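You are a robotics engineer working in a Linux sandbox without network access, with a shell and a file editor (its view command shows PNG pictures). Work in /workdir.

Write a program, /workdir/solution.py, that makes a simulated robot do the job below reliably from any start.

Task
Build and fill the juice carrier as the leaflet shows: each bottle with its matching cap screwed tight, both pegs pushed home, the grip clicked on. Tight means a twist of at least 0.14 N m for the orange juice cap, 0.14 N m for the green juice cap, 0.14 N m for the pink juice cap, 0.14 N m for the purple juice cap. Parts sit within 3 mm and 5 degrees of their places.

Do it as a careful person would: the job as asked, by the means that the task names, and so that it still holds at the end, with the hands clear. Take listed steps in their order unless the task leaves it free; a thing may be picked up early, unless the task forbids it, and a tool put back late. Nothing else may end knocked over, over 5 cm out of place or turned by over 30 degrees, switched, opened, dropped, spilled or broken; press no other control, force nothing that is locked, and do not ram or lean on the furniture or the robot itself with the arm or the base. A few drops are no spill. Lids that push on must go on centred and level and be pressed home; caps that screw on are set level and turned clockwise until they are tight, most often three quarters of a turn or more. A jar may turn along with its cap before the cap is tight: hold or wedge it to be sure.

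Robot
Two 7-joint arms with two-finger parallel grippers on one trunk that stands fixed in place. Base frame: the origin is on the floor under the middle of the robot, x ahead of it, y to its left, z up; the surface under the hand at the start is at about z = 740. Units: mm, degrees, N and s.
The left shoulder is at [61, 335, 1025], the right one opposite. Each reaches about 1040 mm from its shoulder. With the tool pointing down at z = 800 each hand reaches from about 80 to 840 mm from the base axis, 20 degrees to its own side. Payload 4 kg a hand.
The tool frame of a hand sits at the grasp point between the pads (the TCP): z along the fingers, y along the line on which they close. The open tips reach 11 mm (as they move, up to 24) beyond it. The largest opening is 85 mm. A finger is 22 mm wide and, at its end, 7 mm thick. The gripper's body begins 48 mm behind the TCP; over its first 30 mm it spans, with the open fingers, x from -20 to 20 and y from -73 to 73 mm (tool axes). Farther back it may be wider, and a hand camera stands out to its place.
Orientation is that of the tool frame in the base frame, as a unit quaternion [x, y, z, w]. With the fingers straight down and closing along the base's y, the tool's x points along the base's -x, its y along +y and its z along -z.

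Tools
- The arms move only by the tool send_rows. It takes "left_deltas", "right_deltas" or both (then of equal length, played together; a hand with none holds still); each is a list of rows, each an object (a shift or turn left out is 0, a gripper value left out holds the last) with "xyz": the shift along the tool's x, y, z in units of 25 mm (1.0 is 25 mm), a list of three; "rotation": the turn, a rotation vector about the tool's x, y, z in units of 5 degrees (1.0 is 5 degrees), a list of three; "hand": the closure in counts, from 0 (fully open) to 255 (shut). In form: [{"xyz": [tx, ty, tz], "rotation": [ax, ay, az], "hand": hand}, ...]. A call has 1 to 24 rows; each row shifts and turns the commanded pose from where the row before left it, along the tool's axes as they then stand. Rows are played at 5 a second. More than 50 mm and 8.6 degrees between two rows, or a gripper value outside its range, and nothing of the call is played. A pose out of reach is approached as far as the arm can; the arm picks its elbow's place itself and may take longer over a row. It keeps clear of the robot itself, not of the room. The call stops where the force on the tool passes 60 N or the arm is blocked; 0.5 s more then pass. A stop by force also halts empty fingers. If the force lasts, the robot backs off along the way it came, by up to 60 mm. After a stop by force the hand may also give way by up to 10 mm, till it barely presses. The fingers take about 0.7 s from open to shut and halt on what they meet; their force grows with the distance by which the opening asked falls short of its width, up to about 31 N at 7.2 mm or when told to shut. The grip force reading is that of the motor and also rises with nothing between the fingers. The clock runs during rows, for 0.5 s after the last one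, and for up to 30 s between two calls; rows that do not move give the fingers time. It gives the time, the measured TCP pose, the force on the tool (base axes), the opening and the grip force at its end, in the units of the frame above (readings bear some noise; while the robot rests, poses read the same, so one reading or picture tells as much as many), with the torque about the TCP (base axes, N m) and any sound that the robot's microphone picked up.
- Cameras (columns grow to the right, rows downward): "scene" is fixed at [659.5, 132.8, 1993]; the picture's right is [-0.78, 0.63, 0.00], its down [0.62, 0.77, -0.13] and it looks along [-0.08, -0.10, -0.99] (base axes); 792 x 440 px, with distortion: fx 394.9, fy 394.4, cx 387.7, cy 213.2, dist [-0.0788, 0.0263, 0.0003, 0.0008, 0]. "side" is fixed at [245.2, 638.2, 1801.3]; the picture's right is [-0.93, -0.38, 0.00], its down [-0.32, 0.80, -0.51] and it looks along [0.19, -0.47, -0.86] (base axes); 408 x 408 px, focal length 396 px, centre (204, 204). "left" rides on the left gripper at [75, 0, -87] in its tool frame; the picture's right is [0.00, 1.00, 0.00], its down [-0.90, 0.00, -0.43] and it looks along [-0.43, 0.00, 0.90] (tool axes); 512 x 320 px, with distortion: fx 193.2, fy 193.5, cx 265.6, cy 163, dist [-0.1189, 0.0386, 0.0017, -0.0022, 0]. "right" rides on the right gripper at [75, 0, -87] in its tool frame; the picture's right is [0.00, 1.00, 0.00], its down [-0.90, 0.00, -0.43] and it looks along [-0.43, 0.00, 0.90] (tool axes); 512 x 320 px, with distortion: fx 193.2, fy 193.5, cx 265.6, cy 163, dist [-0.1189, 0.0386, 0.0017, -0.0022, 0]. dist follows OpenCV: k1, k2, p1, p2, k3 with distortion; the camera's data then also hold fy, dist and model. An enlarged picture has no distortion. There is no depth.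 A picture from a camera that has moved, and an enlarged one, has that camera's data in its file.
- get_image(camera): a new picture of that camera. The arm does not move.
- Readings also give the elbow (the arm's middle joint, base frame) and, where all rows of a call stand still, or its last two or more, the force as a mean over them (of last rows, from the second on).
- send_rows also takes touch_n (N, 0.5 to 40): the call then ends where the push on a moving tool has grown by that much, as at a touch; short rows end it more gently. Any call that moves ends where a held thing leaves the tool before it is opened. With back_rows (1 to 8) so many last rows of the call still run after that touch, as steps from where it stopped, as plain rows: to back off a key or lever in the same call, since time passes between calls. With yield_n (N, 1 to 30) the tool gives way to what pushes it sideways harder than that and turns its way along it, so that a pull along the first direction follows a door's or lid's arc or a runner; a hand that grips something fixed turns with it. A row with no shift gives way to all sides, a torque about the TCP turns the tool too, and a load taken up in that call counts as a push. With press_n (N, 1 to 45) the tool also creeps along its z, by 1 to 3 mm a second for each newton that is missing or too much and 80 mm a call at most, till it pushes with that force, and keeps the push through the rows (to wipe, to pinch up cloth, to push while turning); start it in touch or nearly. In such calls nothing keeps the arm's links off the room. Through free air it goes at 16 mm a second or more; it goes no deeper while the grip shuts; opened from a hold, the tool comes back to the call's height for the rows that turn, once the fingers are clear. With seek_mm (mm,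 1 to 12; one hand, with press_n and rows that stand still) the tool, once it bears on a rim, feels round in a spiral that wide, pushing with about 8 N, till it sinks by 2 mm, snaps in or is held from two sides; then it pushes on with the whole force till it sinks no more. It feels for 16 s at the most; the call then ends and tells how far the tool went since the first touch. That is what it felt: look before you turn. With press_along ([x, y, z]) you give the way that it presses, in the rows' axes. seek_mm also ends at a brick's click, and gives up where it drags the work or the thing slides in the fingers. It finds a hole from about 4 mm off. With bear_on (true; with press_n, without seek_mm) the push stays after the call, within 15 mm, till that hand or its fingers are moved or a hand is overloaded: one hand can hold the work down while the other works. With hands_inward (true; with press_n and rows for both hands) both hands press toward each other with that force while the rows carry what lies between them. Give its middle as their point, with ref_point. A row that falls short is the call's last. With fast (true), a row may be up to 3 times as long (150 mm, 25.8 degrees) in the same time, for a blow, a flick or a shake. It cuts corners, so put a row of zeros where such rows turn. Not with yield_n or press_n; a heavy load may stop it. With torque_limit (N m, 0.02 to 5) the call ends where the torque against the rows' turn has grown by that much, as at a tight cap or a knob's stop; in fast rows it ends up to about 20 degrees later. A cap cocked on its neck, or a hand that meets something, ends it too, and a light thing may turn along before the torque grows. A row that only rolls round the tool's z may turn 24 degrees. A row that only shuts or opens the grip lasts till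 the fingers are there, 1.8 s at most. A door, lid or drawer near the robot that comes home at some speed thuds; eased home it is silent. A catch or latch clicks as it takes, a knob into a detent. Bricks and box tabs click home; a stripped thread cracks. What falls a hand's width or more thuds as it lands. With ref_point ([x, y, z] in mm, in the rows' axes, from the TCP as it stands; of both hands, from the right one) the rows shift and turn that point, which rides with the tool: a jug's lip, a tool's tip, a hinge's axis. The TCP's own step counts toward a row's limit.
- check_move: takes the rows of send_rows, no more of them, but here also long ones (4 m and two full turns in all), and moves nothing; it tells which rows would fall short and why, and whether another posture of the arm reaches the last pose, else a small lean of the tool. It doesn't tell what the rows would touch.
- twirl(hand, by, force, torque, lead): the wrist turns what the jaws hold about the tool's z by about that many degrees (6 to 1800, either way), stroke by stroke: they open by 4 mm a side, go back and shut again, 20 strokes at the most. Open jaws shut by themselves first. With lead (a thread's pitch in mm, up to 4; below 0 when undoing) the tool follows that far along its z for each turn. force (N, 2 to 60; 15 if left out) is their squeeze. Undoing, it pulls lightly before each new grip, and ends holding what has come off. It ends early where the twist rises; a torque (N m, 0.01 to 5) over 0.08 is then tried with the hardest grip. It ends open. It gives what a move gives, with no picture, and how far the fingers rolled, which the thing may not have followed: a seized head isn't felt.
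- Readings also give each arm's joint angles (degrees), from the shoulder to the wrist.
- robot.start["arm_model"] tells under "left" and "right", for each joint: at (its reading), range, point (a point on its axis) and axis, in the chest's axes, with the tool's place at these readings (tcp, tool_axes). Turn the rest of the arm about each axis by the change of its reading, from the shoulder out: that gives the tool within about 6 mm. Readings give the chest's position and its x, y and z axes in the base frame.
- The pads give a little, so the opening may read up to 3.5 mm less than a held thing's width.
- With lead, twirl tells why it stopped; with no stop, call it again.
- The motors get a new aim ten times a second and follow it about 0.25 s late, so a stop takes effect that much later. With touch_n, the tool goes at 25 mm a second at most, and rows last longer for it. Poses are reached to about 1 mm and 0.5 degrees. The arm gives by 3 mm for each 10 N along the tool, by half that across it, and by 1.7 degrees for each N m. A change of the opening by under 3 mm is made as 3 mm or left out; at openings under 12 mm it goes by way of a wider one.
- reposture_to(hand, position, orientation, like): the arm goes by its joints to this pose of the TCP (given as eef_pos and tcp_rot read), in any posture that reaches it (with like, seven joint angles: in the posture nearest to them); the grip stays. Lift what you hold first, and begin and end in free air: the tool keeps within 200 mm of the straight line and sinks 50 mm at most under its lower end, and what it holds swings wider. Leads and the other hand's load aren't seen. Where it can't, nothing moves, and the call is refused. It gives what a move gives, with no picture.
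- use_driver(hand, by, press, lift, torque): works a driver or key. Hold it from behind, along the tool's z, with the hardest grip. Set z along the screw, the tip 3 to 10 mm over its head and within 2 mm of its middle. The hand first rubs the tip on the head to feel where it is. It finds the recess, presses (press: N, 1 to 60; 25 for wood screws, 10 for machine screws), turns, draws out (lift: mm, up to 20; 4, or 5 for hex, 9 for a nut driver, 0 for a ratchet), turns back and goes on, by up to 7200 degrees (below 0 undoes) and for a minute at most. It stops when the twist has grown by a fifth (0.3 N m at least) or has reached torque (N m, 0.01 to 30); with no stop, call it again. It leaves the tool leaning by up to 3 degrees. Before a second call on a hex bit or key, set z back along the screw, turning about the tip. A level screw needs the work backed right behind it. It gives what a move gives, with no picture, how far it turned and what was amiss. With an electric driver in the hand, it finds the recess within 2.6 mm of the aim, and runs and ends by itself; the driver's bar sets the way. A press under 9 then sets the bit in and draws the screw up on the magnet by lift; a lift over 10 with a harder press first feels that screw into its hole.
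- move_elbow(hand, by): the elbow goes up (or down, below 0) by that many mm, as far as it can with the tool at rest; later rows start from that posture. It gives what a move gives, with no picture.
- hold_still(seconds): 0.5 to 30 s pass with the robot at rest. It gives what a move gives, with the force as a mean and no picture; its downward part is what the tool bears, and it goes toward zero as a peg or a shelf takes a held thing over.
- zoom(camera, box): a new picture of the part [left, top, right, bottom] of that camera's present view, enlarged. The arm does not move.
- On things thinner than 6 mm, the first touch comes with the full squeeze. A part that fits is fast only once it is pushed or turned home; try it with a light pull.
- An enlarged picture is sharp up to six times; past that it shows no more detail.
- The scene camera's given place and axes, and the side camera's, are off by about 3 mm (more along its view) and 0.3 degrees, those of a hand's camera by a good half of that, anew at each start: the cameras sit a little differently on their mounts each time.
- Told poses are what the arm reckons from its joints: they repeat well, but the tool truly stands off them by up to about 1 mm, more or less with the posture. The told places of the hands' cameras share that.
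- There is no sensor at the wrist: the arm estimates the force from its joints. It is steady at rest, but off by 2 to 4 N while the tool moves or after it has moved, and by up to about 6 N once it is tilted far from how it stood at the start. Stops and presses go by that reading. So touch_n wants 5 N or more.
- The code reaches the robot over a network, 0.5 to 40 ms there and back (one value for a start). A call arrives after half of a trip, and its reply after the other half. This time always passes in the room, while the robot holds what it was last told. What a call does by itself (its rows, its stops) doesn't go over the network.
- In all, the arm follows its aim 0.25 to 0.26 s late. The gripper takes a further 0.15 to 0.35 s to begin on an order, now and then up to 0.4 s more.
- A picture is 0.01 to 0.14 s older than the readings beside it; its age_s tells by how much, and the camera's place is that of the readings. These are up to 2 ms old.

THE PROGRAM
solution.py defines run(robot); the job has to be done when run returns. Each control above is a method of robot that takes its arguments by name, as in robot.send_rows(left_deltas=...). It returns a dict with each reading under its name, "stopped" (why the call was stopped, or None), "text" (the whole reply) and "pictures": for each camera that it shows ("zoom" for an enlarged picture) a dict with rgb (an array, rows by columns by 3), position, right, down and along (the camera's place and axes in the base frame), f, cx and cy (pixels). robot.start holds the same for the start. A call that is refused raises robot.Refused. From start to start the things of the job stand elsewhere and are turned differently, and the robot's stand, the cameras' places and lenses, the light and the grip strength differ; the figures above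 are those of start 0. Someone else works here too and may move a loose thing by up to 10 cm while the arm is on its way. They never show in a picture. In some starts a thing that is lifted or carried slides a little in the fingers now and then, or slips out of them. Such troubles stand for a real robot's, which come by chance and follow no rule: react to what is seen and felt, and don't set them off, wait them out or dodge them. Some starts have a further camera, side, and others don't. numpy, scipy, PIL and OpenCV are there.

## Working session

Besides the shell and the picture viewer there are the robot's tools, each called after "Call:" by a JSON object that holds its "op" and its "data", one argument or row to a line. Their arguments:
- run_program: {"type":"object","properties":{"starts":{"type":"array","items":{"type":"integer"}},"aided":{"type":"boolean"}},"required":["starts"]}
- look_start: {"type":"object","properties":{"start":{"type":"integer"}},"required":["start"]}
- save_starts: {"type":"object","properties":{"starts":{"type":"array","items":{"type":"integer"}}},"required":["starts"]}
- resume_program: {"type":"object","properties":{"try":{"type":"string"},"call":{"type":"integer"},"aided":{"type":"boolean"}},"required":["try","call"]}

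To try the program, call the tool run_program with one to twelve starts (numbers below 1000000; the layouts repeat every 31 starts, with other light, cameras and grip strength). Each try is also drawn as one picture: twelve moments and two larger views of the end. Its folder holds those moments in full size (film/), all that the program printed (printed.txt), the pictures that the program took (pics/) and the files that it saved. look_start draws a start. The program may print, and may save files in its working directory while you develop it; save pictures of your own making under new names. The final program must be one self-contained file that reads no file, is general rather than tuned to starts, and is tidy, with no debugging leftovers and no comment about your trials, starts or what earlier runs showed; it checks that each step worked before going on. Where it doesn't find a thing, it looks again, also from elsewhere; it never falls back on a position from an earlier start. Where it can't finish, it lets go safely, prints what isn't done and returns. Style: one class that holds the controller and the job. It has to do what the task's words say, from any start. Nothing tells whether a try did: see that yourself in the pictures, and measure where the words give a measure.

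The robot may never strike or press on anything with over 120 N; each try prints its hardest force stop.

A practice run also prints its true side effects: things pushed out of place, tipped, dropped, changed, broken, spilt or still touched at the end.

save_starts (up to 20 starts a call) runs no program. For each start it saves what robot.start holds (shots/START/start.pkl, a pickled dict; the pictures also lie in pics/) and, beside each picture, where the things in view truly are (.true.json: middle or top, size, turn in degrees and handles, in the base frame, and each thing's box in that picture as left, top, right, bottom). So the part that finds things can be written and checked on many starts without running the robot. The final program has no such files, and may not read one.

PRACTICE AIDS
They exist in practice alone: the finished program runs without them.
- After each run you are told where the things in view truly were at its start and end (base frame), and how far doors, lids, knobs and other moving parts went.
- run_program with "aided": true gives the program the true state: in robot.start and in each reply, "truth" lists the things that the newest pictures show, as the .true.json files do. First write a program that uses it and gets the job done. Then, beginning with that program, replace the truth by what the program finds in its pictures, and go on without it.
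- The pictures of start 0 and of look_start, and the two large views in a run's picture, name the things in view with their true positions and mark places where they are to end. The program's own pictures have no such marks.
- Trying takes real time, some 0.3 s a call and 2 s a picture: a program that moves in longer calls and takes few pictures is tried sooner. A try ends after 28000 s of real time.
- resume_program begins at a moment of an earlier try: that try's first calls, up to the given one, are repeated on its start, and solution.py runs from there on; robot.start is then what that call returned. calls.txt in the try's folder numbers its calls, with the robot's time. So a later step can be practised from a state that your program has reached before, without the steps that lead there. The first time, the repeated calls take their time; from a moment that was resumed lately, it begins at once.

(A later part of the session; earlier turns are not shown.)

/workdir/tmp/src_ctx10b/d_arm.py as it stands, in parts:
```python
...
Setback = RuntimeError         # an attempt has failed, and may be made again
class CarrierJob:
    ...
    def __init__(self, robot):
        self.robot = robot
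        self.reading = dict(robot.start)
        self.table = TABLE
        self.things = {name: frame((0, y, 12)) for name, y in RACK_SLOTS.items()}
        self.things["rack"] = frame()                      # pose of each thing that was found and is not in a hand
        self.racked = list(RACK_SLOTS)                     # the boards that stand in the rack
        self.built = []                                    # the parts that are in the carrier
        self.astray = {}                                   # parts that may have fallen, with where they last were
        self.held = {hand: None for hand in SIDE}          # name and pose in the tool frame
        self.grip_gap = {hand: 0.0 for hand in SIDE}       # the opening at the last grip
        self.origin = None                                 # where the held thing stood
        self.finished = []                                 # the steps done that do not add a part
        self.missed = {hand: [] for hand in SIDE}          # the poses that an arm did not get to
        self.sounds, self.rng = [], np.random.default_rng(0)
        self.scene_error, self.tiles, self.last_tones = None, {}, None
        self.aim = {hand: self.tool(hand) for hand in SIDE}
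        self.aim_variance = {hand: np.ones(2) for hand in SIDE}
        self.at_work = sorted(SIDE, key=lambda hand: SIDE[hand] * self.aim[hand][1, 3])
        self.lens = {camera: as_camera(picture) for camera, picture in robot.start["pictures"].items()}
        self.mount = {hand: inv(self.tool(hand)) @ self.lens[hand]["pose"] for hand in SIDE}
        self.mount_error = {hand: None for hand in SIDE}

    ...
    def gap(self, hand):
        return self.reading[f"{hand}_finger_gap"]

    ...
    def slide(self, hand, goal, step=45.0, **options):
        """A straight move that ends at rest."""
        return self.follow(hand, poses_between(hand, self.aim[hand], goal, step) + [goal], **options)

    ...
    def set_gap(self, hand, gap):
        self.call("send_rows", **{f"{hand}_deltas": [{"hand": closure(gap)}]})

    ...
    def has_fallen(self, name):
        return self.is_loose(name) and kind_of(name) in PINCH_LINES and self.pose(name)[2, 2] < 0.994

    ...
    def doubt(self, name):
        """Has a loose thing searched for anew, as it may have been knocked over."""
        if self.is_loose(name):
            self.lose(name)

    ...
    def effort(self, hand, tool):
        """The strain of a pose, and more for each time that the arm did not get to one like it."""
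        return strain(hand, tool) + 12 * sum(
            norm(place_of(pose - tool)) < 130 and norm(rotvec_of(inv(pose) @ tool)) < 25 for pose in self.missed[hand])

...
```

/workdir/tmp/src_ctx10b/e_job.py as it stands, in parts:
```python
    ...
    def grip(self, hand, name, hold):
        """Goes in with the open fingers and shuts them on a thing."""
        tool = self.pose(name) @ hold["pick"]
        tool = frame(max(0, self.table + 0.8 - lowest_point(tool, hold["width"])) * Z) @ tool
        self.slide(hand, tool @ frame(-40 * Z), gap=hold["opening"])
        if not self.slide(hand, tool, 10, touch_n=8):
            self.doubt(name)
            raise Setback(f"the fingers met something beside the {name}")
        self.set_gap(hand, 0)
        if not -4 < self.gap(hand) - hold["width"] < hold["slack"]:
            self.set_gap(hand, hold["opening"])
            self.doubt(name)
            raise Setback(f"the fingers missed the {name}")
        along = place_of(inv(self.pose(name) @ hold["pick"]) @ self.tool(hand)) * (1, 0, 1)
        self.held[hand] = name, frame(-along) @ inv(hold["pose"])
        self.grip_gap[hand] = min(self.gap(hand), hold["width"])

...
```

```bash
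cd /workdir && sed -n 380,740p src/e_job.py
```

```text
            for x, y, height, yaw in itertools.product((380, 480), (-120, 0, 120), (90, 170, 260), range(0, 360, 20)):
                pose = frame((x, y, self.table + height), yaw) @ level
                tools = {giver: pose @ inv(held), taker: pose @ hold["pose"]}
                cost = sum(self.effort(hand, tools[hand] @ frame(-back * Z)) for hand in SIDE for back in (0, 85))
                options.append((cost + hold["cost"] + height / 50, tools, pose, hold))
        for cost, tools, pose, hold in sorted(options, key=rank):
            if cost < np.inf and arms_apart(tools) > 200 and all(
                    self.clearance(tools[hand], 60, points, self.held[hand]) > 25 for hand in SIDE):
                return pose, hold
        raise Setback(f"there is no room to hand over the {name}")

    def hand_over(self, giver):
        name, taker = self.held[giver][0], OTHER[giver]
        pose, hold = self.meeting(giver)
        self.carry(giver, pose)
        self.prepare(taker, pose @ hold["pose"])
        self.travel(taker, pose @ hold["pose"] @ frame(-85 * Z), 85)
        self.check_load(giver, [self.picture(hand, self.corners(name), 15) for hand in SIDE])
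        self.grip(taker, name, hold)
        self.held[giver] = None
        self.set_gap(giver, self.gap(giver) + 16)
        self.slide(giver, self.aim[giver] @ frame(-70 * Z), 20)
        self.park(giver)

    # -------------------------------------------------------------- the steps of the leaflet

    def working_place(self):
        """A place for the base that both hands reach well, and the loose things that are in the way there."""
        room = np.array([[(-92, -88, 0), (92, 88, 40)], [(-100, -135, 60), (100, 135, 300)]], float)
        bodies = {name: apply(pose, model_of(name)["skin"][::3]) for name, pose in self.things.items()
                  if name != "base"}
        options = []
        for x, y in itertools.product(range(400, 541, 20), range(-100, 61, 20)):
            spot = frame((x, y, self.table), 105)
            free = {name: box_distance(apply(inv(spot), points), room) for name, points in bodies.items()}
            blocking = [name for name in free if free[name] < 3]
            cost = norm((x - 450, 1.5 * y)) + 4 * max(0, 20 - min(v for v in free.values() if v >= 3))
            cost += sum(1e4 if name in ("leaflet", "rack", *self.racked) else 110 for name in blocking)
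            options.append((cost, spot, blocking))
        return min(options, key=rank)[1:]

    def place_base(self, name):
        """Brings the base within reach of both hands, with its peg holes to the left and right."""
        if self.scene_error is None:
            before = self.pose(name)
            hand = "left" if before[1, 3] > 0 else "right"
            self.inspect(hand, name, upright_tool(hand, place_of(before) + 190 * Z), 8, 3)
            self.scene_error = frame((place_of(self.pose(name)) - place_of(before)) * (1, 1, 0))
            self.things.update({other: self.scene_error @ pose for other, pose in self.things.items() if other != name})
        spot, blocking = self.working_place()
        for other in blocking:
            self.relocate(other, *self.way_from(other, spot)[1:])
            self.survey(name)
        error = inv(spot) @ self.pose(name)
        if norm(place_of(error)) > 8 or abs(wrap(yaw_of(error), 180)) > 6:
            hand, *move = self.choose(name, self.pose(name), [spot, spot @ frame(yaw=180)], GRASPS[name])[1:]
            self.relocate(name, hand, *move)
        for hand in sorted(SIDE, key=lambda hand: abs(self.aim[hand][1, 3])):
            self.calibrate(hand)

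    def insert(self, name, seats, mouths, aside, slant=0.0):
        """Takes a part and lowers it into one of the seats in the base.

        It is lined up that far aside of the seat. With a slant it goes in foot outward, along the outer walls.
        """
        hand, hold, goal = self.plan(name, self.seats(name, *seats), mouths[0] + 8)
        seat = inv(self.pose("base")) @ goal
        outward = np.sign(place_of(seat) + 1)
        chute = moved(seat, frame(place_of(seat)), slant * np.r_[0.75 * outward, np.cross(outward, Z)])
        above = chute @ frame((mouths[0] + 8) * Z)
        if is_level(goal @ hold["pose"]):
            self.inspect(hand, "base", upright_tool(hand, place_of(self.pose("base")) + 200 * Z))
        self.take(hand, name, hold)
        for _ in range(3):
            self.line_up(hand, ["base"], frame(aside * outward) @ above, seat)
            self.carry(hand, self.pose("base") @ above)
            if self.feed(hand, self.pose("base") @ chute, mouths):
                break
            self.slide(hand, self.pose("base") @ above @ inv(self.held[hand][1]), 15)
        else:
            raise Setback(f"the {name} does not go in")
        if slant:
            self.slide(hand, self.aim[hand] @ self.held[hand][1] @ inv(chute) @ seat @ inv(self.held[hand][1]), 3)
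        self.let_go(hand, hold["width"] + 8, 70)
        self.confirm(hand, name, seat)

    def free_seats(self, name, seats):
        taken = [place_of(inv(self.pose("base")) @ self.pose(other)) for other in self.built
                 if kind_of(other) == kind_of(name)]
        return [seat for seat in seats if all(norm(place_of(seat) - place) > 25 for place in taken)]

    def fit_slat(self, name):
        height = 12 if "plain" in name else 42
        seats = self.free_seats(name, [frame((0, y, height)) for y in (62.25, -62.25)])
        self.insert(name, seats, (78 - height,), 25 * Y)

    def fit_divider(self, name):
        seat = frame(12 * Z, 90)
        if name in self.racked and abs((inv(self.pose("rack")) @ self.pose(name))[0, 3]) < 20:
            self.free_divider(seat)
        self.insert(name, [seat], (60, 8), 95 * X)

    def free_divider(self, seat):
        """Slides the divider along its slot till one end stands out far enough from the handle board to be gripped."""
        start, points, options = self.pose("divider"), self.obstacles("divider"), []
        for side in (-1, 1):
            end = start @ frame(42 * side * X)
            later = min(100, self.choose("divider", end, self.seats("divider", seat), GRASPS["divider"], 68)[0])
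            for hand, pitch, roll in itertools.product(SIDE, (-20, -30, -40), (0, 8, -8)):
                pusher = frame((-72 * side, 0, 52)) @ turn(roll * X) @ grasp((0, 0, 0), 0, 0, 90, pitch)["pose"]
                cost = sum(self.effort(hand, tool) + max(0, 10 - self.clearance(tool, 0, points))
                           for tool in (start @ pusher, end @ pusher))
                options.append((cost + later + abs(roll) / 4, hand, side, pusher))
        _, hand, side, pusher = min(options, key=rank)
        self.inspect(hand, "divider", start @ pusher @ frame(-85 * Z))
        start = self.pose("divider")
        ready = start @ frame(-7 * side * X) @ pusher
        self.slide(hand, ready @ frame(-45 * Z), gap=0)
        if not self.slide(hand, ready, 10, touch_n=8):
            raise Setback("the fingers met something beside the divider")
        self.slide(hand, start @ frame(42 * side * X) @ pusher, 6, touch_n=8)
        self.things["divider"] = start @ frame((inv(start) @ self.tool(hand) @ inv(pusher))[0, 3] * X)
        self.slide(hand, self.aim[hand] @ frame(-45 * Z))

    def fit_bottle(self, name):
        self.insert(name, [frame((*CELLS[name.split()[0]], 12))], (66, 8), 0 * X, slant=3)

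    def fit_cap(self, name):
        bottle = name.replace("cap", "bottle")
        seats = [self.pose(bottle) @ frame(CAP_HEIGHT * Z, yaw) for yaw in range(0, 360, 30)]
        hand, hold, goal = self.plan(name, seats, 20)
        seat = inv(self.pose(bottle)) @ goal
        self.take(hand, name, hold)
        for _ in range(3):
            self.line_up(hand, ["base", bottle], seat @ frame(27 * Z - 40 * hold["pose"][:3, 0]), seat)
            goal = self.pose(bottle) @ seat
            self.carry(hand, goal @ frame(22 * Z))
            if self.feed(hand, goal @ frame(4.5 * Z), (7.5,)) and self.screw_on(hand, goal):
                break
            self.slide(hand, frame(20 * Z) @ self.aim[hand], 3)
        else:
            raise Setback(f"the {name} does not screw on")
        self.let_go(hand, 50)
        self.things[name] = self.pose(bottle) @ seat
        self.built.append(name)
        self.inspect(hand, "base", self.aim[hand] @ frame(-50 * Z), 5, 6)

    def twirl(self, hand, **options):
        reply = self.call("twirl", hand=hand, force=20, **options)
        self.reset_aim(hand)
        self.set_gap(hand, 0)
        self.check_hold(hand)
        return reply

    def screw_on(self, hand, goal):
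        """Turns the held cap till it is tight. If it does not run down to the goal, it is taken off again."""
        name = self.held[hand][0]
        self.lower(hand, goal @ frame(-3 * Z), 2)
        reply = self.twirl(hand, by=900, torque=TIGHT, lead=3.3)
        if not reply["stopped"] or reply["fingers rolled"] < 150 or self.pose(name)[2, 3] > goal[2, 3] + 5:
            self.twirl(hand, by=-600, lead=-3.3)
            return False
        # Last turns with the hardest grip, till the twist is felt to last or the whole carrier has turned along.
        for _ in range(4):
            rows = [{}] * 2 + [{"rotation": [0, 0, 0.3]}] * 4 + [{}] * 2
            twist = self.call("send_rows", **{f"{hand}_deltas": rows}, press_n=8)[f"{hand}_moment"][2]
            if twist - reply[f"{hand}_moment"][2] > TIGHT:
                break
        self.reset_aim(hand)
        self.slide(hand, self.aim[hand] @ frame(-1.5 * Z, -8), 1)      # the bottle stands square in its cell again
        return True

    def fit_handle(self, name):
        self.insert(name, [frame(12 * Z)], (66, 30, 8), 60 * Z)

    def wall(self, hand):
        """The base's pose, turned so that its x axis points out of the peg hole on that hand's side."""
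        base = self.pose("base")
        return base @ frame(yaw=0 if base[1, 0] * SIDE[hand] > 0 else 180)

    def peg_in(self, hand):
        """The peg that is in the hole on that hand's side."""
        back = inv(self.wall(hand))
        return next((peg for peg in PEGS if peg in self.built and (back @ self.pose(peg))[0, 3] > 0), None)

    def stand_by(self, hand, x, gap, distance):
        """Brings the finger tips level with the peg hole, that far from touching at x. Returns the touching pose."""
        touching = self.wall(hand) @ grasp((x, 0, 59.5), gap, gap, 180, -25, inset=0)["pose"] @ frame(11 * X)
        clear, near = [frame(d * self.wall(hand)[:3, 0]) @ touching for d in (distance + 12, distance)]
        self.prepare(hand, clear)
        self.travel(hand, clear @ frame(-60 * Z), gap)
        if not self.slide(hand, clear, 12, touch_n=8):
            raise Setback("the fingers met something beside the carrier")
        self.slide(hand, near, 6)
        return touching

    def squeeze(self, hand, home):
        """Pushes a peg till the tool is at home, while the other hand backs the carrier. Returns what is left."""
        other, inward = OTHER[hand], -self.wall(hand)[:3, 0]
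        backing = self.stand_by(other, WALL, 44, 3)
        start = dict(self.aim)
        for advance in np.arange(3, 50, 2.5):
            free = self.slide_both({hand: frame(advance * inward) @ start[hand],
                                    other: frame(-advance * inward) @ start[other]}, 4)
            short = place_of(home - self.tool(hand) + self.tool(other) - backing) @ inward
            push = (self.force(other) - self.force(hand)) @ inward / 2
            if not free or short < -6 or push > (40 if 2 < short < 16 else 26):
                break
        self.slide_both({arm: self.tool(arm) for arm in SIDE}, 4)
        self.note("base", frame(place_of(self.tool(other) - backing) @ inward * inward) @ self.pose("base"))
        self.slide(other, frame(12 * inward) @ self.aim[other], 6)
        self.slide(other, self.aim[other] @ frame(-60 * Z), 20)
        return short

    def fit_peg(self, name):
        """Pushes a peg into a free hole, with the hand on that side."""
        leftmost = max((peg for peg in PEGS if peg in self.things), key=lambda peg: self.pose(peg)[1, 3])
        hand = min(SIDE, key=lambda hand: (self.peg_in(hand) is not None, (hand == "left") != (name == leftmost)))
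        seat = inv(self.pose("base")) @ self.wall(hand) @ frame(PEG_SEAT)
        _, hold, _ = self.plan(name, [self.pose("base") @ seat @ frame(10 * X)], 20, [hand])
        self.take(hand, name, hold)
        self.carry(hand, self.pose("base") @ seat @ frame((100, 0, 15)))
        for _ in range(3):
            self.line_up(hand, ["base"], seat @ frame(32 * X), seat)
            self.slide(hand, self.pose("base") @ seat @ frame(24 * X) @ inv(self.held[hand][1]), 3)
            self.lower(hand, self.pose("base") @ seat @ frame(12 * X), 1.5, 15)
            self.observe("base", [self.picture(hand, self.corners(name, "base"), 3)], 4, 3)
            if self.squeeze(hand, self.pose("base") @ seat @ inv(self.held[hand][1])) < 15:
                break
            self.slide(hand, frame(15 * self.pose(name)[:3, 0]) @ self.aim[hand], 3)
        else:
            raise Setback(f"the {name} does not go in")
        self.let_go(hand, 30)
        self.built.append(name)

    def peg_standing_out(self, hand):
        """How far the peg on that hand's side is from home, as seen from straight above."""
        seat = self.wall(hand) @ frame(PEG_SEAT)
        self.reach(hand, upright_tool(hand, place_of(seat) + 180 * Z) @ frame(-75 * X))
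        return self.misfit(hand, self.peg_in(hand), inv(self.pose("base")) @ seat)[0, 3]

    def press_pegs(self, _):
        """Looks at both pegs, and pushes with the shut fingers on one that is not home."""
        for hand in SIDE:
            distance = self.peg_standing_out(hand)
            if distance > 1.3:
                self.squeeze(hand, self.stand_by(hand, PEG_SEAT[0] + 8.75, 0, distance + 3))
                self.slide(hand, frame(12 * self.wall(hand)[:3, 0]) @ self.aim[hand], 6)
                self.slide(hand, self.aim[hand] @ frame(-60 * Z), 20)
                if self.peg_standing_out(hand) > 2.2:
                    raise Setback("a peg is not home")

    def fit_grip(self, name):
        self.sounds.clear()
        hand, hold, goal = self.plan(name, self.seats(name, frame(183 * Z)), 30)
        seat = inv(self.pose("handle")) @ goal
        self.take(hand, name, hold)
        self.line_up(hand, ["handle"], seat @ frame((0, 25, 24)), seat)
        goal = self.pose("handle") @ seat
        self.carry(hand, goal @ frame(24 * Z))
        self.ease_in(hand, goal @ frame(17 * Z), 6, 0.8)
        if self.lower(hand, goal @ frame(-2 * Z), 2, 7) > 8:
            raise Setback("the grip does not go over the handle")
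        self.let_go(hand, 28, 30)
        self.things[name] = goal
        self.built.append(name)

    def click_grip(self, name):
        """Presses the grip down with the shut fingers till it snaps in."""
        tips = [grasp((0, 0, 20), 0, 0, yaw, inset=0)["pose"] for yaw in (0, 180)]
        _, hand, tip = min(((self.effort(hand, self.pose(name) @ tip), hand, tip) for hand in SIDE for tip in tips),
                           key=rank)
        self.inspect(hand, name, self.pose(name) @ tip @ frame(-70 * Z), 2, 2)
        pusher = self.pose(name) @ tip
        self.slide(hand, pusher @ frame(-30 * Z), gap=0)
        self.slide(hand, pusher @ frame(-5 * Z), 10)
        for depth in range(0, 42, 3):
            self.aim[hand], rows = pusher @ frame(depth * Z), rows_along(self.aim[hand], [pusher @ frame(depth * Z)])
            if self.call("send_rows", **{f"{hand}_deltas": rows})["stopped"]:
                self.reset_aim(hand)
            if self.reading["stopped"] or self.force(hand)[2] > (20 if self.sounds else 50):
                break
        self.slide(hand, pusher @ frame(-70 * Z), 15)
        if not self.sounds:
            raise Setback("the grip did not click")

    # -------------------------------------------------------------- the job

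    def recover(self):
        """After a setback: draws the hands back, and puts down what is held."""
        for hand, load in sorted(self.held.items(), key=lambda item: item[1] is not None):
            self.reset_aim(hand)
            way = -50 * self.aim[hand][:3, 2]
            if load:
                way = 35 * self.pose(load[0])[:3, 0] if load[0] in PEGS else 80 * Z
            if self.aim[hand][2, 3] < self.table + 250:
                self.slide(hand, within_reach(hand, frame(way) @ self.aim[hand]), 10, touch_n=15)
        for hand in SIDE:
            if self.held[hand]:
                name = self.held[hand][0]
                self.park(OTHER[hand])
                if kind_of(name) in PINCH_LINES and not self.astray:
                    self.survey("base")
                self.put_aside(hand)
                if kind_of(name) in PINCH_LINES:
                    self.doubt(name)

    def clear_hands(self):
        """Lowers whatever is still held onto what is under it, lets go, and takes both hands away."""
        for hand in SIDE:
            if self.held[hand]:
                self.reset_aim(hand)
                drop = self.corners(self.held[hand][0])[:, 2].min() - self.table
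                self.slide(hand, frame(-drop * Z) @ self.aim[hand], 10, touch_n=6)
                self.let_go(hand, self.gap(hand) + 12)
        self.park_both()

    def steps(self):
        """The steps that are still to do, in the leaflet's order: title, the thing that it needs, and method."""
        parts = [(f"{colour} slat {k}", self.fit_slat) for colour in ("plain", "green") for k in (1, 2)]
        parts += [("divider", self.fit_divider), *[(f"{colour} bottle", self.fit_bottle) for colour in CELLS]]
        parts += [*[(f"{colour} cap", self.fit_cap) for colour in CELLS], ("handle", self.fit_handle)]
        parts += [(peg, self.fit_peg) for peg in PEGS]
        steps = [("placing the base", "base", self.place_base), *[(name, name, step) for name, step in parts],
                 ("pressing the pegs", "base", self.press_pegs),
                 ("grip", "grip", self.fit_grip), ("clicking the grip", "grip", self.click_grip)]
        return [step for step in steps if step[0] not in self.built + self.finished]

    def attempt(self, title, action):
        try:
            action()
        except (Setback, self.robot.Refused, ValueError, LookupError, cv2.error) as trouble:
            print(f"{title}: {trouble}")
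            return False
        return True

    def do_step(self, title, name, step):
        self.survey(name)
        for other in KIT:
            for _ in range(4):
                if self.has_fallen(other):
                    self.turn_up(other)
        step(name)
        if title != name:
            self.finished.append(title)

    def run(self):
        setbacks = []
        while self.steps():
            title, name, step = self.steps()[0]
            if not self.attempt(title, lambda: self.do_step(title, name, step)):
                setbacks.append(title)
                recovered = any(self.attempt("drawing back", self.recover) for _ in range(3))
                if not recovered or setbacks.count(title) > 7:
                    break
        any(self.attempt("clearing the hands", self.clear_hands) for _ in range(3))
        left = [title for title, _, _ in self.steps()]
        print(f"Not done: {', '.join(left)}." if left else "The carrier is built and filled.")
```

```bash
cd /workdir && cp -r src tmp/src_ctx11a && cat ed.py && cat > tmp/e1.py <<'EOF'
import re
p='/workdir/src/e_job.py'
s=open(p).read()
old='''        if not self.slide(hand, tool, 10, touch_n=8):
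            self.doubt(name)
            raise Setback(f"the fingers met something beside the {name}")
        self.set_gap(hand, 0)
        if not -4 < self.gap(hand) - hold["width"] < hold["slack"]:
            self.set_gap(hand, hold["opening"])
            self.doubt(name)
            raise Setback(f"the fingers missed the {name}")
'''
new='''        arrived = self.slide(hand, tool, 10, touch_n=8)
        if arrived:
            self.set_gap(hand, 0)
        if not (arrived and -4 < self.gap(hand) - hold["width"] < hold["slack"]):
            self.set_gap(hand, hold["opening"])
            if self.has_fallen(name):
                self.missed[hand].append(tool)
            self.doubt(name)
            raise Setback(f"the fingers {'missed' if arrived else 'met something beside'} the {name}")
'''
assert s.count(old)==1
s=s.replace(old,new)
old='setbacks.count(title) > 7'
assert s.count(old)==1
s=s.replace(old,'setbacks.count(title) > 11')
open(p,'w').write(s)
p='/workdir/src/d_arm.py'
s=open(p).read()
old='# the poses that an arm did not get to'
assert s.count(old)==1
s=s.replace(old,'# the poses in which a hand has failed')
old='"""The strain of a pose, and more for each time that the arm did not get to one like it."""'
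assert s.count(old)==1
s=s.replace(old,'"""The strain of a pose, and more for each time that the hand failed to get to one like it or to grip there."""')
open(p,'w').write(s)
EOF
python3 tmp/e1.py && ./final.sh && wc -l solution.py && awk 'length>120' solution.py
```

```text
def sub(path, old, new, count=1):
    s=open(path).read()
    assert old in s, (path, old[:60])
    open(path,'w').write(s.replace(old,new,count))
def between(path, a, b, new):
    s=open(path).read()
    i=s.index(a); j=s.index(b,i+1)
    open(path,'w').write(s[:i]+new+s[j:])
ok 2183
2182 solution.py
```

```bash
cd /workdir && sed -n 1,420p solution.py
```

```text
"""Builds and fills the juice carrier.

Lengths are in mm, angles in degrees, forces in N. A pose is a 4x4 matrix in the robot's base frame.
"""
import contextlib
import functools
import itertools
import operator

import cv2
import numpy as np
from scipy.ndimage import gaussian_filter, map_coordinates
from scipy.optimize import least_squares
from scipy.spatial import ConvexHull, cKDTree
from scipy.spatial.transform import Rotation

X, Y, Z = np.eye(3)
inv, norm = np.linalg.inv, np.linalg.norm
rank = operator.itemgetter(0)          # options are tuples that begin with their cost or score


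# ------------------------------------------------------------------ poses

def frame(position=(0, 0, 0), yaw=0.0):
    c, s = np.cos(np.radians(yaw)), np.sin(np.radians(yaw))
    return np.array([[c, -s, 0, position[0]], [s, c, 0, position[1]], [0, 0, 1, position[2]], [0, 0, 0, 1]], float)


def turn(rotvec):
    pose = np.eye(4)
    pose[:3, :3] = cv2.Rodrigues(np.radians(np.asarray(rotvec, float)))[0]
    return pose


def apply(pose, points):
    return np.asarray(points, float) @ pose[:3, :3].T + pose[:3, 3]


def swing(a, b):
    """The shortest turn that takes direction a to direction b."""
    return turn(unit(np.cross(a, b)) * np.degrees(np.arctan2(norm(np.cross(a, b)), np.dot(a, b))))


def about(point, pose):
    return frame(point) @ pose @ frame(np.negative(point))


def place_of(pose):
    return pose[:3, 3]


def yaw_of(pose):
    return np.degrees(np.arctan2(pose[1, 0] - pose[0, 1], pose[0, 0] + pose[1, 1]))


def rotvec_of(pose):
    return Rotation.from_matrix(pose[:3, :3]).as_rotvec(degrees=True)


def moved(pose, axes, step):
    """The pose after a shift (step[:3]) and a turn (step[3:]) in the given axes."""
    return axes @ frame(step[:3]) @ turn(step[3:]) @ inv(axes) @ pose


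def unit(v):
    return v / np.maximum(norm(v, axis=-1, keepdims=True), 1e-9)


def wrap(angle, period=360):
    return (angle + period / 2) % period - period / 2


# ------------------------------------------------------------------ shapes

def box(x, y, z):
    return np.array(list(itertools.product(x, y, z)), float)


def plate(outline, thickness):
    return np.array([(x, y, z) for x, z in outline for y in (-thickness / 2, thickness / 2)], float)


def ring(radius, z, half=0.0, n=24):
    """A circle, or with half > 0 a square with corners of that radius."""
    angle = (np.arange(n) + 0.5) * 2 * np.pi / n
    c, s = np.cos(angle), np.sin(angle)
    r = radius / np.cos(np.pi / n / 1.5)
    return np.c_[r * c + half * np.sign(c), r * s + half * np.sign(s), np.full(n, z)]


def mirrored(*pieces, axis=0):
    return [piece * (1 - 2 * np.eye(3)[axis] * flip) for piece in pieces for flip in (0, 1)]


def side_marks(distance, half, low, high, yaws):
    """Upright rectangles on the sides that face in those directions."""
    return [apply(frame(yaw=yaw), box((distance,), (-half, half), (low, high))[[0, 2, 3, 1]]) for yaw in yaws]


def edge_rows(a, b, n1, n2, spacing):
    """Points along an edge, each with the edge's direction and the normals of its two faces."""
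    n = max(1, int(norm(b - a) / spacing))
    return [[a + (b - a) * (t + 0.5) / n, unit(b - a), n1, n2] for t in range(n)]


def hull_edges(hull, spacing):
    rows = []
    for i, neighbours in enumerate(hull.neighbors):
        for j in neighbours[neighbours > i]:
            n1, n2 = hull.equations[i, :3], hull.equations[j, :3]
            if n1 @ n2 < 0.9999:
                rows += edge_rows(*hull.points[np.intersect1d(hull.simplices[i], hull.simplices[j])], n1, n2, spacing)
    return np.array(rows)


def hull_skin(hull, spacing):
    """Points all over the surface, about that far apart."""
    points = []
    for a, b, c in hull.points[hull.simplices]:
        n = int(1.5 * max(norm(b - a), norm(c - a)) / spacing) + 1
        u, v = np.triu_indices(n + 1)
        points.append(a + np.outer(u, b - a) / n + np.outer(n - v, c - a) / n)
    points = np.vstack(points)
    return points[np.unique(np.floor(points / spacing), axis=0, return_index=True)[1]]


def shape(*pieces, marks=(), spacing=3.0, bevel=0.5, bare=()):
    """A body made of convex pieces, each given by its corner points, with flat marks given by their corners.

    The pieces whose numbers are in bare do not have the body's colour.
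    """
    hulls = [ConvexHull(piece) for piece in pieces]
    planes = [np.unique(hull.equations.round(5), axis=0) for hull in hulls]
    edges = []
    for k, hull in enumerate(hulls):
        rows = hull_edges(hull, spacing)
        for other in planes[:k] + planes[k + 1:]:
            rows = rows[(rows[:, 0] @ other[:, :3].T + other[:, 3]).max(1) > 0.4]
        edges.append(rows)
    for mark in marks:
        normal = unit(np.cross(mark[1] - mark[0], mark[2] - mark[1]))
        edges += [edge_rows(mark[k - 1], mark[k], normal, normal, spacing) for k in range(len(mark))]
    corners = np.vstack(pieces)
    return {"pieces": pieces, "planes": planes, "edges": np.vstack(edges), "bevel": bevel, "corners": corners,
            "bare": bare,
            "skin": np.vstack([hull_skin(hull, 2 * spacing) for hull in hulls]),
            "bounds": np.array([corners.min(0), corners.max(0)]), "middle": (corners.min(0) + corners.max(0)) / 2}


def skins(bodies):
    return np.vstack([apply(pose, model["skin"]) for model, pose in bodies])


@functools.cache
def gripper_boxes(gap):
    """The gripper with its camera and wrist, as boxes (lowest and highest corner) in the tool frame."""
    h = gap / 2
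    tip = np.sqrt(57.15 ** 2 - (h - 5.5) ** 2) - 33
    knuckle = 64 + 0.22 * h
    finger = [[(-11, h, tip - 7), (11, h + 7.5, tip)], [(-11, h, tip - 40), (11, h + 14, tip - 7)],
              [(-18, h, -60), (18, h + 14, tip - 38)]]
    depths, widths = np.linspace(tip - 41, -62, 6), np.linspace(min(h + 28, knuckle), knuckle, 6)
    finger += [[(-14, h, depths[k + 1]), (14, widths[k + 1], depths[k])] for k in range(5)]
    other = [[(a[0], -b[1], a[2]), (b[0], -a[1], b[2])] for a, b in finger]
    body = [[(-14, -knuckle, -80), (14, knuckle, -62)], [(-20, -43, -100), (20, 43, -48)],
            [(-54, -14, -122), (0, 14, -80)], [(0, -14, -130), (102, 14, -78)],
            [(-38, -22, -150), (38, 22, -92)], [(-22, -38, -150), (22, 38, -92)],
            [(0, -45, -172), (80, 45, -140)], [(-44, -44, -355), (44, 44, -140)]]
    return np.array(finger + other + body, float)


def lowest_point(tool, gap):
    boxes = gripper_boxes(gap)
    return (apply(tool, boxes.mean(1))[:, 2] - (boxes[:, 1] - boxes[:, 0]) / 2 @ np.abs(tool[2, :3])).min()


def box_distance(points, bounds):
    """Smallest distance from the points to the boxes; below zero where a point is inside."""
    if not len(points):
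        return np.inf
    beyond = np.abs(points[:, None] - bounds.mean(1)) - (bounds[:, 1] - bounds[:, 0]) / 2
    return (norm(np.maximum(beyond, 0), axis=2) + np.minimum(beyond.max(2), 0)).min()


# ------------------------------------------------------------------ pictures

def as_camera(picture, correction=np.eye(4)):
    """A picture with its camera's pose."""
    pose = frame(picture["position"])
    pose[:3, :3] = Rotation.from_matrix(np.c_[picture["right"], picture["down"], picture["along"]]).as_matrix()
    return {**picture, "pose": correction @ pose}


def as_view(picture, correction=np.eye(4)):
    """A picture with its camera's pose, its tones on a logarithmic scale, and its colours against its grey parts."""
    mixing = np.array([[0.25, 0.25, 0.25], [1, 0, -1], [-0.6, 1.2, -0.6]])
    tones = cv2.transform(np.log(cv2.GaussianBlur(picture["rgb"].astype(np.float32), (0, 0), 1.0) + 25), mixing)
    some = tones[::4, ::4].reshape(-1, 3)
    chroma = norm(some[:, 1:], axis=1)
    grey = np.median(some[chroma <= max(0.25, chroma.min())], axis=0)
    light, u, v = [tones[..., k] - grey[k] for k in range(3)]
    return {**as_camera(picture, correction), "tones": tones, "covers": [], "paints": {},
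            "colours": (np.degrees(np.arctan2(v, u)), np.hypot(u, v), light), "vacant": np.ones_like(light)}


def project(view, points):
    p = apply(inv(view["pose"]), points)
    depth = np.maximum(p[..., 2], 1.0)
    x, y = p[..., 0] / depth, p[..., 1] / depth
    if "dist" in view:
        k1, k2, p1, p2, _ = view["dist"]
        r2 = x * x + y * y
        k = 1 + k1 * r2 + k2 * r2 * r2
        x, y = x * k + 2 * p1 * x * y + p2 * (r2 + 2 * x * x), y * k + p1 * (r2 + 2 * y * y) + 2 * p2 * x * y
    return np.stack([view["cx"] + view["f"] * x, view["cy"] + view.get("fy", view["f"]) * y], -1) - 0.5


def point_under(view, uv, height):
    """The point at that height which the pixel shows."""
    flat = (np.array(uv, float) + 0.5 - (view["cx"], view["cy"])) / (view["f"], view.get("fy", view["f"]))
    flat = cv2.undistortPoints(flat[None, None], np.eye(3), np.array(view.get("dist", np.zeros(5)), float))[0, 0]
    eye, ray = place_of(view["pose"]), view["pose"][:3, :3] @ (*flat, 1)
    return eye + ray * (height - eye[2]) / min(ray[2], -0.1)


def sample(image, uv):
    uv = uv.astype(np.float32)
    return cv2.remap(image, uv[..., 0], uv[..., 1], cv2.INTER_LINEAR, borderMode=cv2.BORDER_REPLICATE)


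def hidden(points, eye, model, pose):
    """Which of the points the body hides from the eye."""
    back = inv(pose)
    start = apply(back, points)
    way = apply(back, eye) - start
    result = np.zeros(len(points), bool)
    for planes in model["planes"]:
        offset, rate = start @ planes[:, :3].T + planes[:, 3], way @ planes[:, :3].T
        t = -offset / np.where(np.abs(rate) < 1e-9, 1e-9, rate)
        enter = np.where(rate <= -1e-9, t, 0).max(1).clip(0)
        leave = np.where(rate > -1e-9, t, 1).min(1).clip(None, 1)
        result |= enter < leave
    return result


def unhidden(points, eye, bodies):
    shown = np.ones(len(points), bool)
    for model, pose in bodies:
        shown[shown] = ~hidden(points[shown], eye, model, pose)
    return shown


def visible_edges(view, model, pose, others):
    """Points and directions of the outline and the sharp edges that the picture should show."""
    eye = place_of(view["pose"])
    point = apply(pose, model["edges"][:, 0])
    along, n1, n2 = (model["edges"][:, 1:] @ pose[:3, :3].T).transpose(1, 0, 2)
    sight = unit(eye - point)
    f1, f2, bend = (n1 * sight).sum(1), (n2 * sight).sum(1), (n1 * n2).sum(1)
    outline = f1 * f2 <= 0
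    keep = outline | ((f1 > 0.12) & (f2 > 0.12) & ((bend < 0.5) | (bend > 0.9999)))
    keep &= np.abs((along * sight).sum(1)) < 0.98
    outward = unit(n1 + n2)
    across = unit(np.cross(along, sight))
    across *= np.sign((across * outward).sum(1))[:, None]
    point = point + model["bevel"] * (np.where(outline[:, None], across, outward) - (n1 + n2) / (1 + bend)[:, None])
    point, along, outward = point[keep], along[keep], outward[keep]
    uv = project(view, point)
    height, width = view["rgb"].shape[:2]
    keep = (uv > 3).all(1) & (uv < (width - 4, height - 4)).all(1) & ((point - eye) @ view["pose"][:3, 2] > 20)
    lifted = point + (0.5 * model["bevel"] + 0.3) * outward
    keep[keep] = unhidden(lifted[keep], eye, [(model, pose), *others, *view["covers"]])
    return point[keep], along[keep]


def edge_profiles(view, point, along, reach):
    """Strength of the picture's edges on a line across each model edge, in half pixels."""
    uv = project(view, point)
    tangent = unit(project(view, point + 0.1 * along) - uv)
    normal = tangent[:, ::-1] * (1, -1)
    line = uv[:, None] + np.arange(-reach - 1, reach + 1.1, 0.5)[None, :, None] * normal[:, None]
    tones = sum(sample(view["tones"], line + s * tangent[:, None]) for s in (-2, 0, 2)) / 3
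    return uv, normal, norm(tones[:, 4:] - tones[:, :-4], axis=2) / 2


def nearest_peaks(strength, expected, window):
    """Offset (pixels) and worth (0 to 1) of the best edge near the expected offset on each line."""
    middle = strength.shape[1] // 2
    left, centre, right = strength[:, :-2], strength[:, 1:-1], strength[:, 2:]
    offset = (np.arange(1, strength.shape[1] - 1) - middle) / 2
    offset = offset + 0.25 * (left - right) / np.minimum(left - 2 * centre + right, -1e-9)
    worth = np.where((centre >= left) & (centre > right), centre / (centre + 0.03), 0)
    best = (worth * np.exp(-0.5 * ((offset - expected[:, None]) / window).clip(-9, 9) ** 2)).argmax(1)
    rows = np.arange(len(best))
    return np.where(worth[rows, best] > 0, offset[rows, best], middle), worth[rows, best]


def best_step(flow, strength, state, scatter, rng):
    """Random search, coarse to fine, for the step that puts most model edges on picture edges."""
    pick = rng.permutation(len(flow))[:300]
    flow, worth = flow[pick], (strength / (strength + 0.03))[pick].astype(np.float32)
    middle = worth.shape[1] // 2
    steps = np.vstack([np.zeros(6), 1.2 * scatter * rng.standard_normal((3000, 6))])
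    size = scatter * norm(flow, axis=1).mean()
    for shrink in (0.35, 0.17, 0.08, 0.04, 0.02):
        blur = max(0.7, 0.8 * shrink * size)
        table = cv2.GaussianBlur(cv2.dilate(worth, np.ones((1, 2 * int(blur) + 1))), (0, 1), 1.5 * blur)
        table -= table.mean(1, keepdims=True)
        table[:, [0, -1]] = 0
        index = np.rint(middle + 2 * steps @ flow.T).astype(int).clip(0, 2 * middle)
        score = table[np.arange(len(flow)), index].mean(1) - 0.002 * ((steps + state) ** 2).sum(1)
        elite = steps[np.argsort(-score)[:30]]
        steps = np.vstack([elite, np.repeat(elite, 25, 0) + shrink * scatter * rng.standard_normal((750, 6))])
    return elite[0]


def fit(model, pose, views, spread, axes=None, others=()):
    """The pose near the given one at which the model's edges lie on the pictures' edges.

    spread is the expected error, as shifts and turns in the given axes (the body's own if left out).
    The result's support is the share of the edges that were found; weakest is that share in the worst picture.
    """
    axes = pose if axes is None else axes
    spread = np.asarray(spread, float)
    rng = np.random.default_rng(0)
    state = np.zeros(6)
    for scatter in (1.0, 0.3, 0.0, 0.0):
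        now = moved(pose, axes, state * spread)
        nudges = [moved(pose, axes, (state + 0.01 * e) * spread) @ inv(now) for e in np.eye(6)]
        parts = []
        for view in views:
            point, along = visible_edges(view, model, now, others)
            if len(point):
                uv = project(view, point)
                flow = np.stack([project(view, apply(nudge, point)) - uv for nudge in nudges], 2) / 0.01
                parts.append((view, point, along, flow))
        if sum(len(part[1]) for part in parts) < 12:
            return {"pose": pose, "support": 0.0, "weakest": 0.0, "count": 0, "matches": []}
        reach = int(min(70, 6 + 2.5 * scatter * max(norm(part[3], axis=(1, 2)).mean() for part in parts)))
        probes = [edge_profiles(view, point, along, reach) for view, point, along, _ in parts]
        flow = np.vstack([np.einsum("nk,nkj->nj", probe[1], part[3]) for probe, part in zip(probes, parts)])
        strength = np.vstack([probe[2] for probe in probes])
        step = best_step(flow, strength, state, scatter, rng) if scatter else np.zeros(6)
        for window in (2.0, 1.5, 1.0, 1.0, 1.0):
            found, worth = nearest_peaks(strength, flow @ step, window)
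            weight = 0.5 * worth ** 2 / (1 + ((found - flow @ step) / (0.7 * window)) ** 2) ** 2
            step = np.linalg.solve(flow.T @ (flow * weight[:, None]) + np.eye(6), flow.T @ (weight * found) - state)
        state = state + step
    hit = (np.abs(found - flow @ step) < 1.0) & (worth > 0.25)
    cuts = np.cumsum([len(part[1]) for part in parts])[:-1]
    matches = [(part[0], apply(inv(now), part[1]), probe[0] + f[:, None] * probe[1], probe[1], w)
               for part, probe, f, w in zip(parts, probes, np.split(found, cuts), np.split(weight, cuts))]
    weakest = min([some.mean() for some in np.split(hit, cuts) if len(some) > 25], default=hit.mean())
    return {"pose": moved(pose, axes, state * spread), "support": hit.mean(), "weakest": weakest, "count": len(hit),
            "matches": matches}


def fit_twice(model, pose, views, near, far, axes=None, others=(), rivals=()):
    """The fit with the near spread, unless one with the far spread is clearly better.

    Where the near fit is weak, the far one also starts from the rival poses.
    """
    near = fit(model, pose, views, near, axes, others)
    starts = [pose, *rivals] if near["support"] < 0.72 else [pose]
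    far = max((fit(model, start, views, far, axes, others) for start in starts), key=operator.itemgetter("support"))
    return far if far["support"] > near["support"] + 0.12 else near


# ------------------------------------------------------------------ finding things

def in_work_area(place):
    return 270 < place[0] < 1060 and abs(place[1]) < 660


def top_view(views, low, high, level, scale):
    """Pictures from one place, redrawn as one that looks straight down on that part of the table."""
    eye = place_of(views[0]["pose"])
    x, y = np.meshgrid(*[np.arange(high[k] - 2 * scale, low[k], -4 * scale) for k in (0, 1)], indexing="ij")
    points, size = np.dstack([x, y, np.full_like(x, level)]), (4 * x.shape[1], 4 * x.shape[0])
    rgb, known = np.zeros((*size[::-1], 3), np.uint8), np.zeros(size[::-1], bool)
    for view in views:
        local, (height, width) = apply(inv(view["pose"]), points), view["rgb"].shape[:2]
        coarse = [*project(view, points).transpose(2, 0, 1), 2 * local[..., 2] - norm(local[..., :2], axis=2)]
        u, v, ahead = [cv2.resize(values.astype(np.float32), size) for values in coarse]
        inside = (u > 1) & (v > 1) & (u < width - 2) & (v < height - 2) & (ahead > 0)
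        part, shared = cv2.remap(view["rgb"], u, v, cv2.INTER_LINEAR), inside & known
        if shared.any():
            part = cv2.transform(part, np.diag(rgb[shared].mean(0) / part[shared].mean(0)))
        rgb, known = np.where(inside[..., None], part, rgb), known | inside
    rgb[~known] = np.median(rgb[::4, ::4][known[::4, ::4]], axis=0)
    return as_view({"rgb": rgb, "position": eye, "right": -Y, "down": -X, "along": -Z,
                    "f": (eye[2] - level) / scale, "cx": (high[1] - eye[1]) / scale, "cy": (high[0] - eye[0]) / scale})


def paint_map(view, paint):
    """How well (0 to 255) each pixel fits a colour."""
    if paint not in view["paints"]:
        worth = 255
        for value, (low, high), soft in zip(view["colours"], paint, (4, 0.08, 0.1)):
            worth *= (np.minimum(value - low, high - value) / soft + 1).clip(0, 1)
        view["paints"][paint] = worth.astype(np.uint8)
    return view["paints"][paint]


def fill(image, uv, value):
    cv2.fillConvexPoly(image, cv2.convexHull((16 * uv.clip(-1e4, 1e4)).astype(np.int32)), value, cv2.LINE_8, 4)


def blank_out(view, model, pose, margin=2.5):
    """Marks the pixels that show a body as accounted for."""
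    for piece in model["pieces"]:
        grown = apply(pose, (piece[:, None] + margin * np.r_[np.eye(3), -np.eye(3)]).reshape(-1, 3))
        if ((grown - place_of(view["pose"])) @ view["pose"][:3, 2]).min() > 5:
            fill(view["vacant"], project(view, grown), 0)


def match(view, parts, pose, reach):
    """Lays the outlines of coloured parts (model, paint, pose in the group) over the picture, up to reach (mm) aside.

    Returns the best score and its pose. The score is the share of the right colours inside less that just outside.
```

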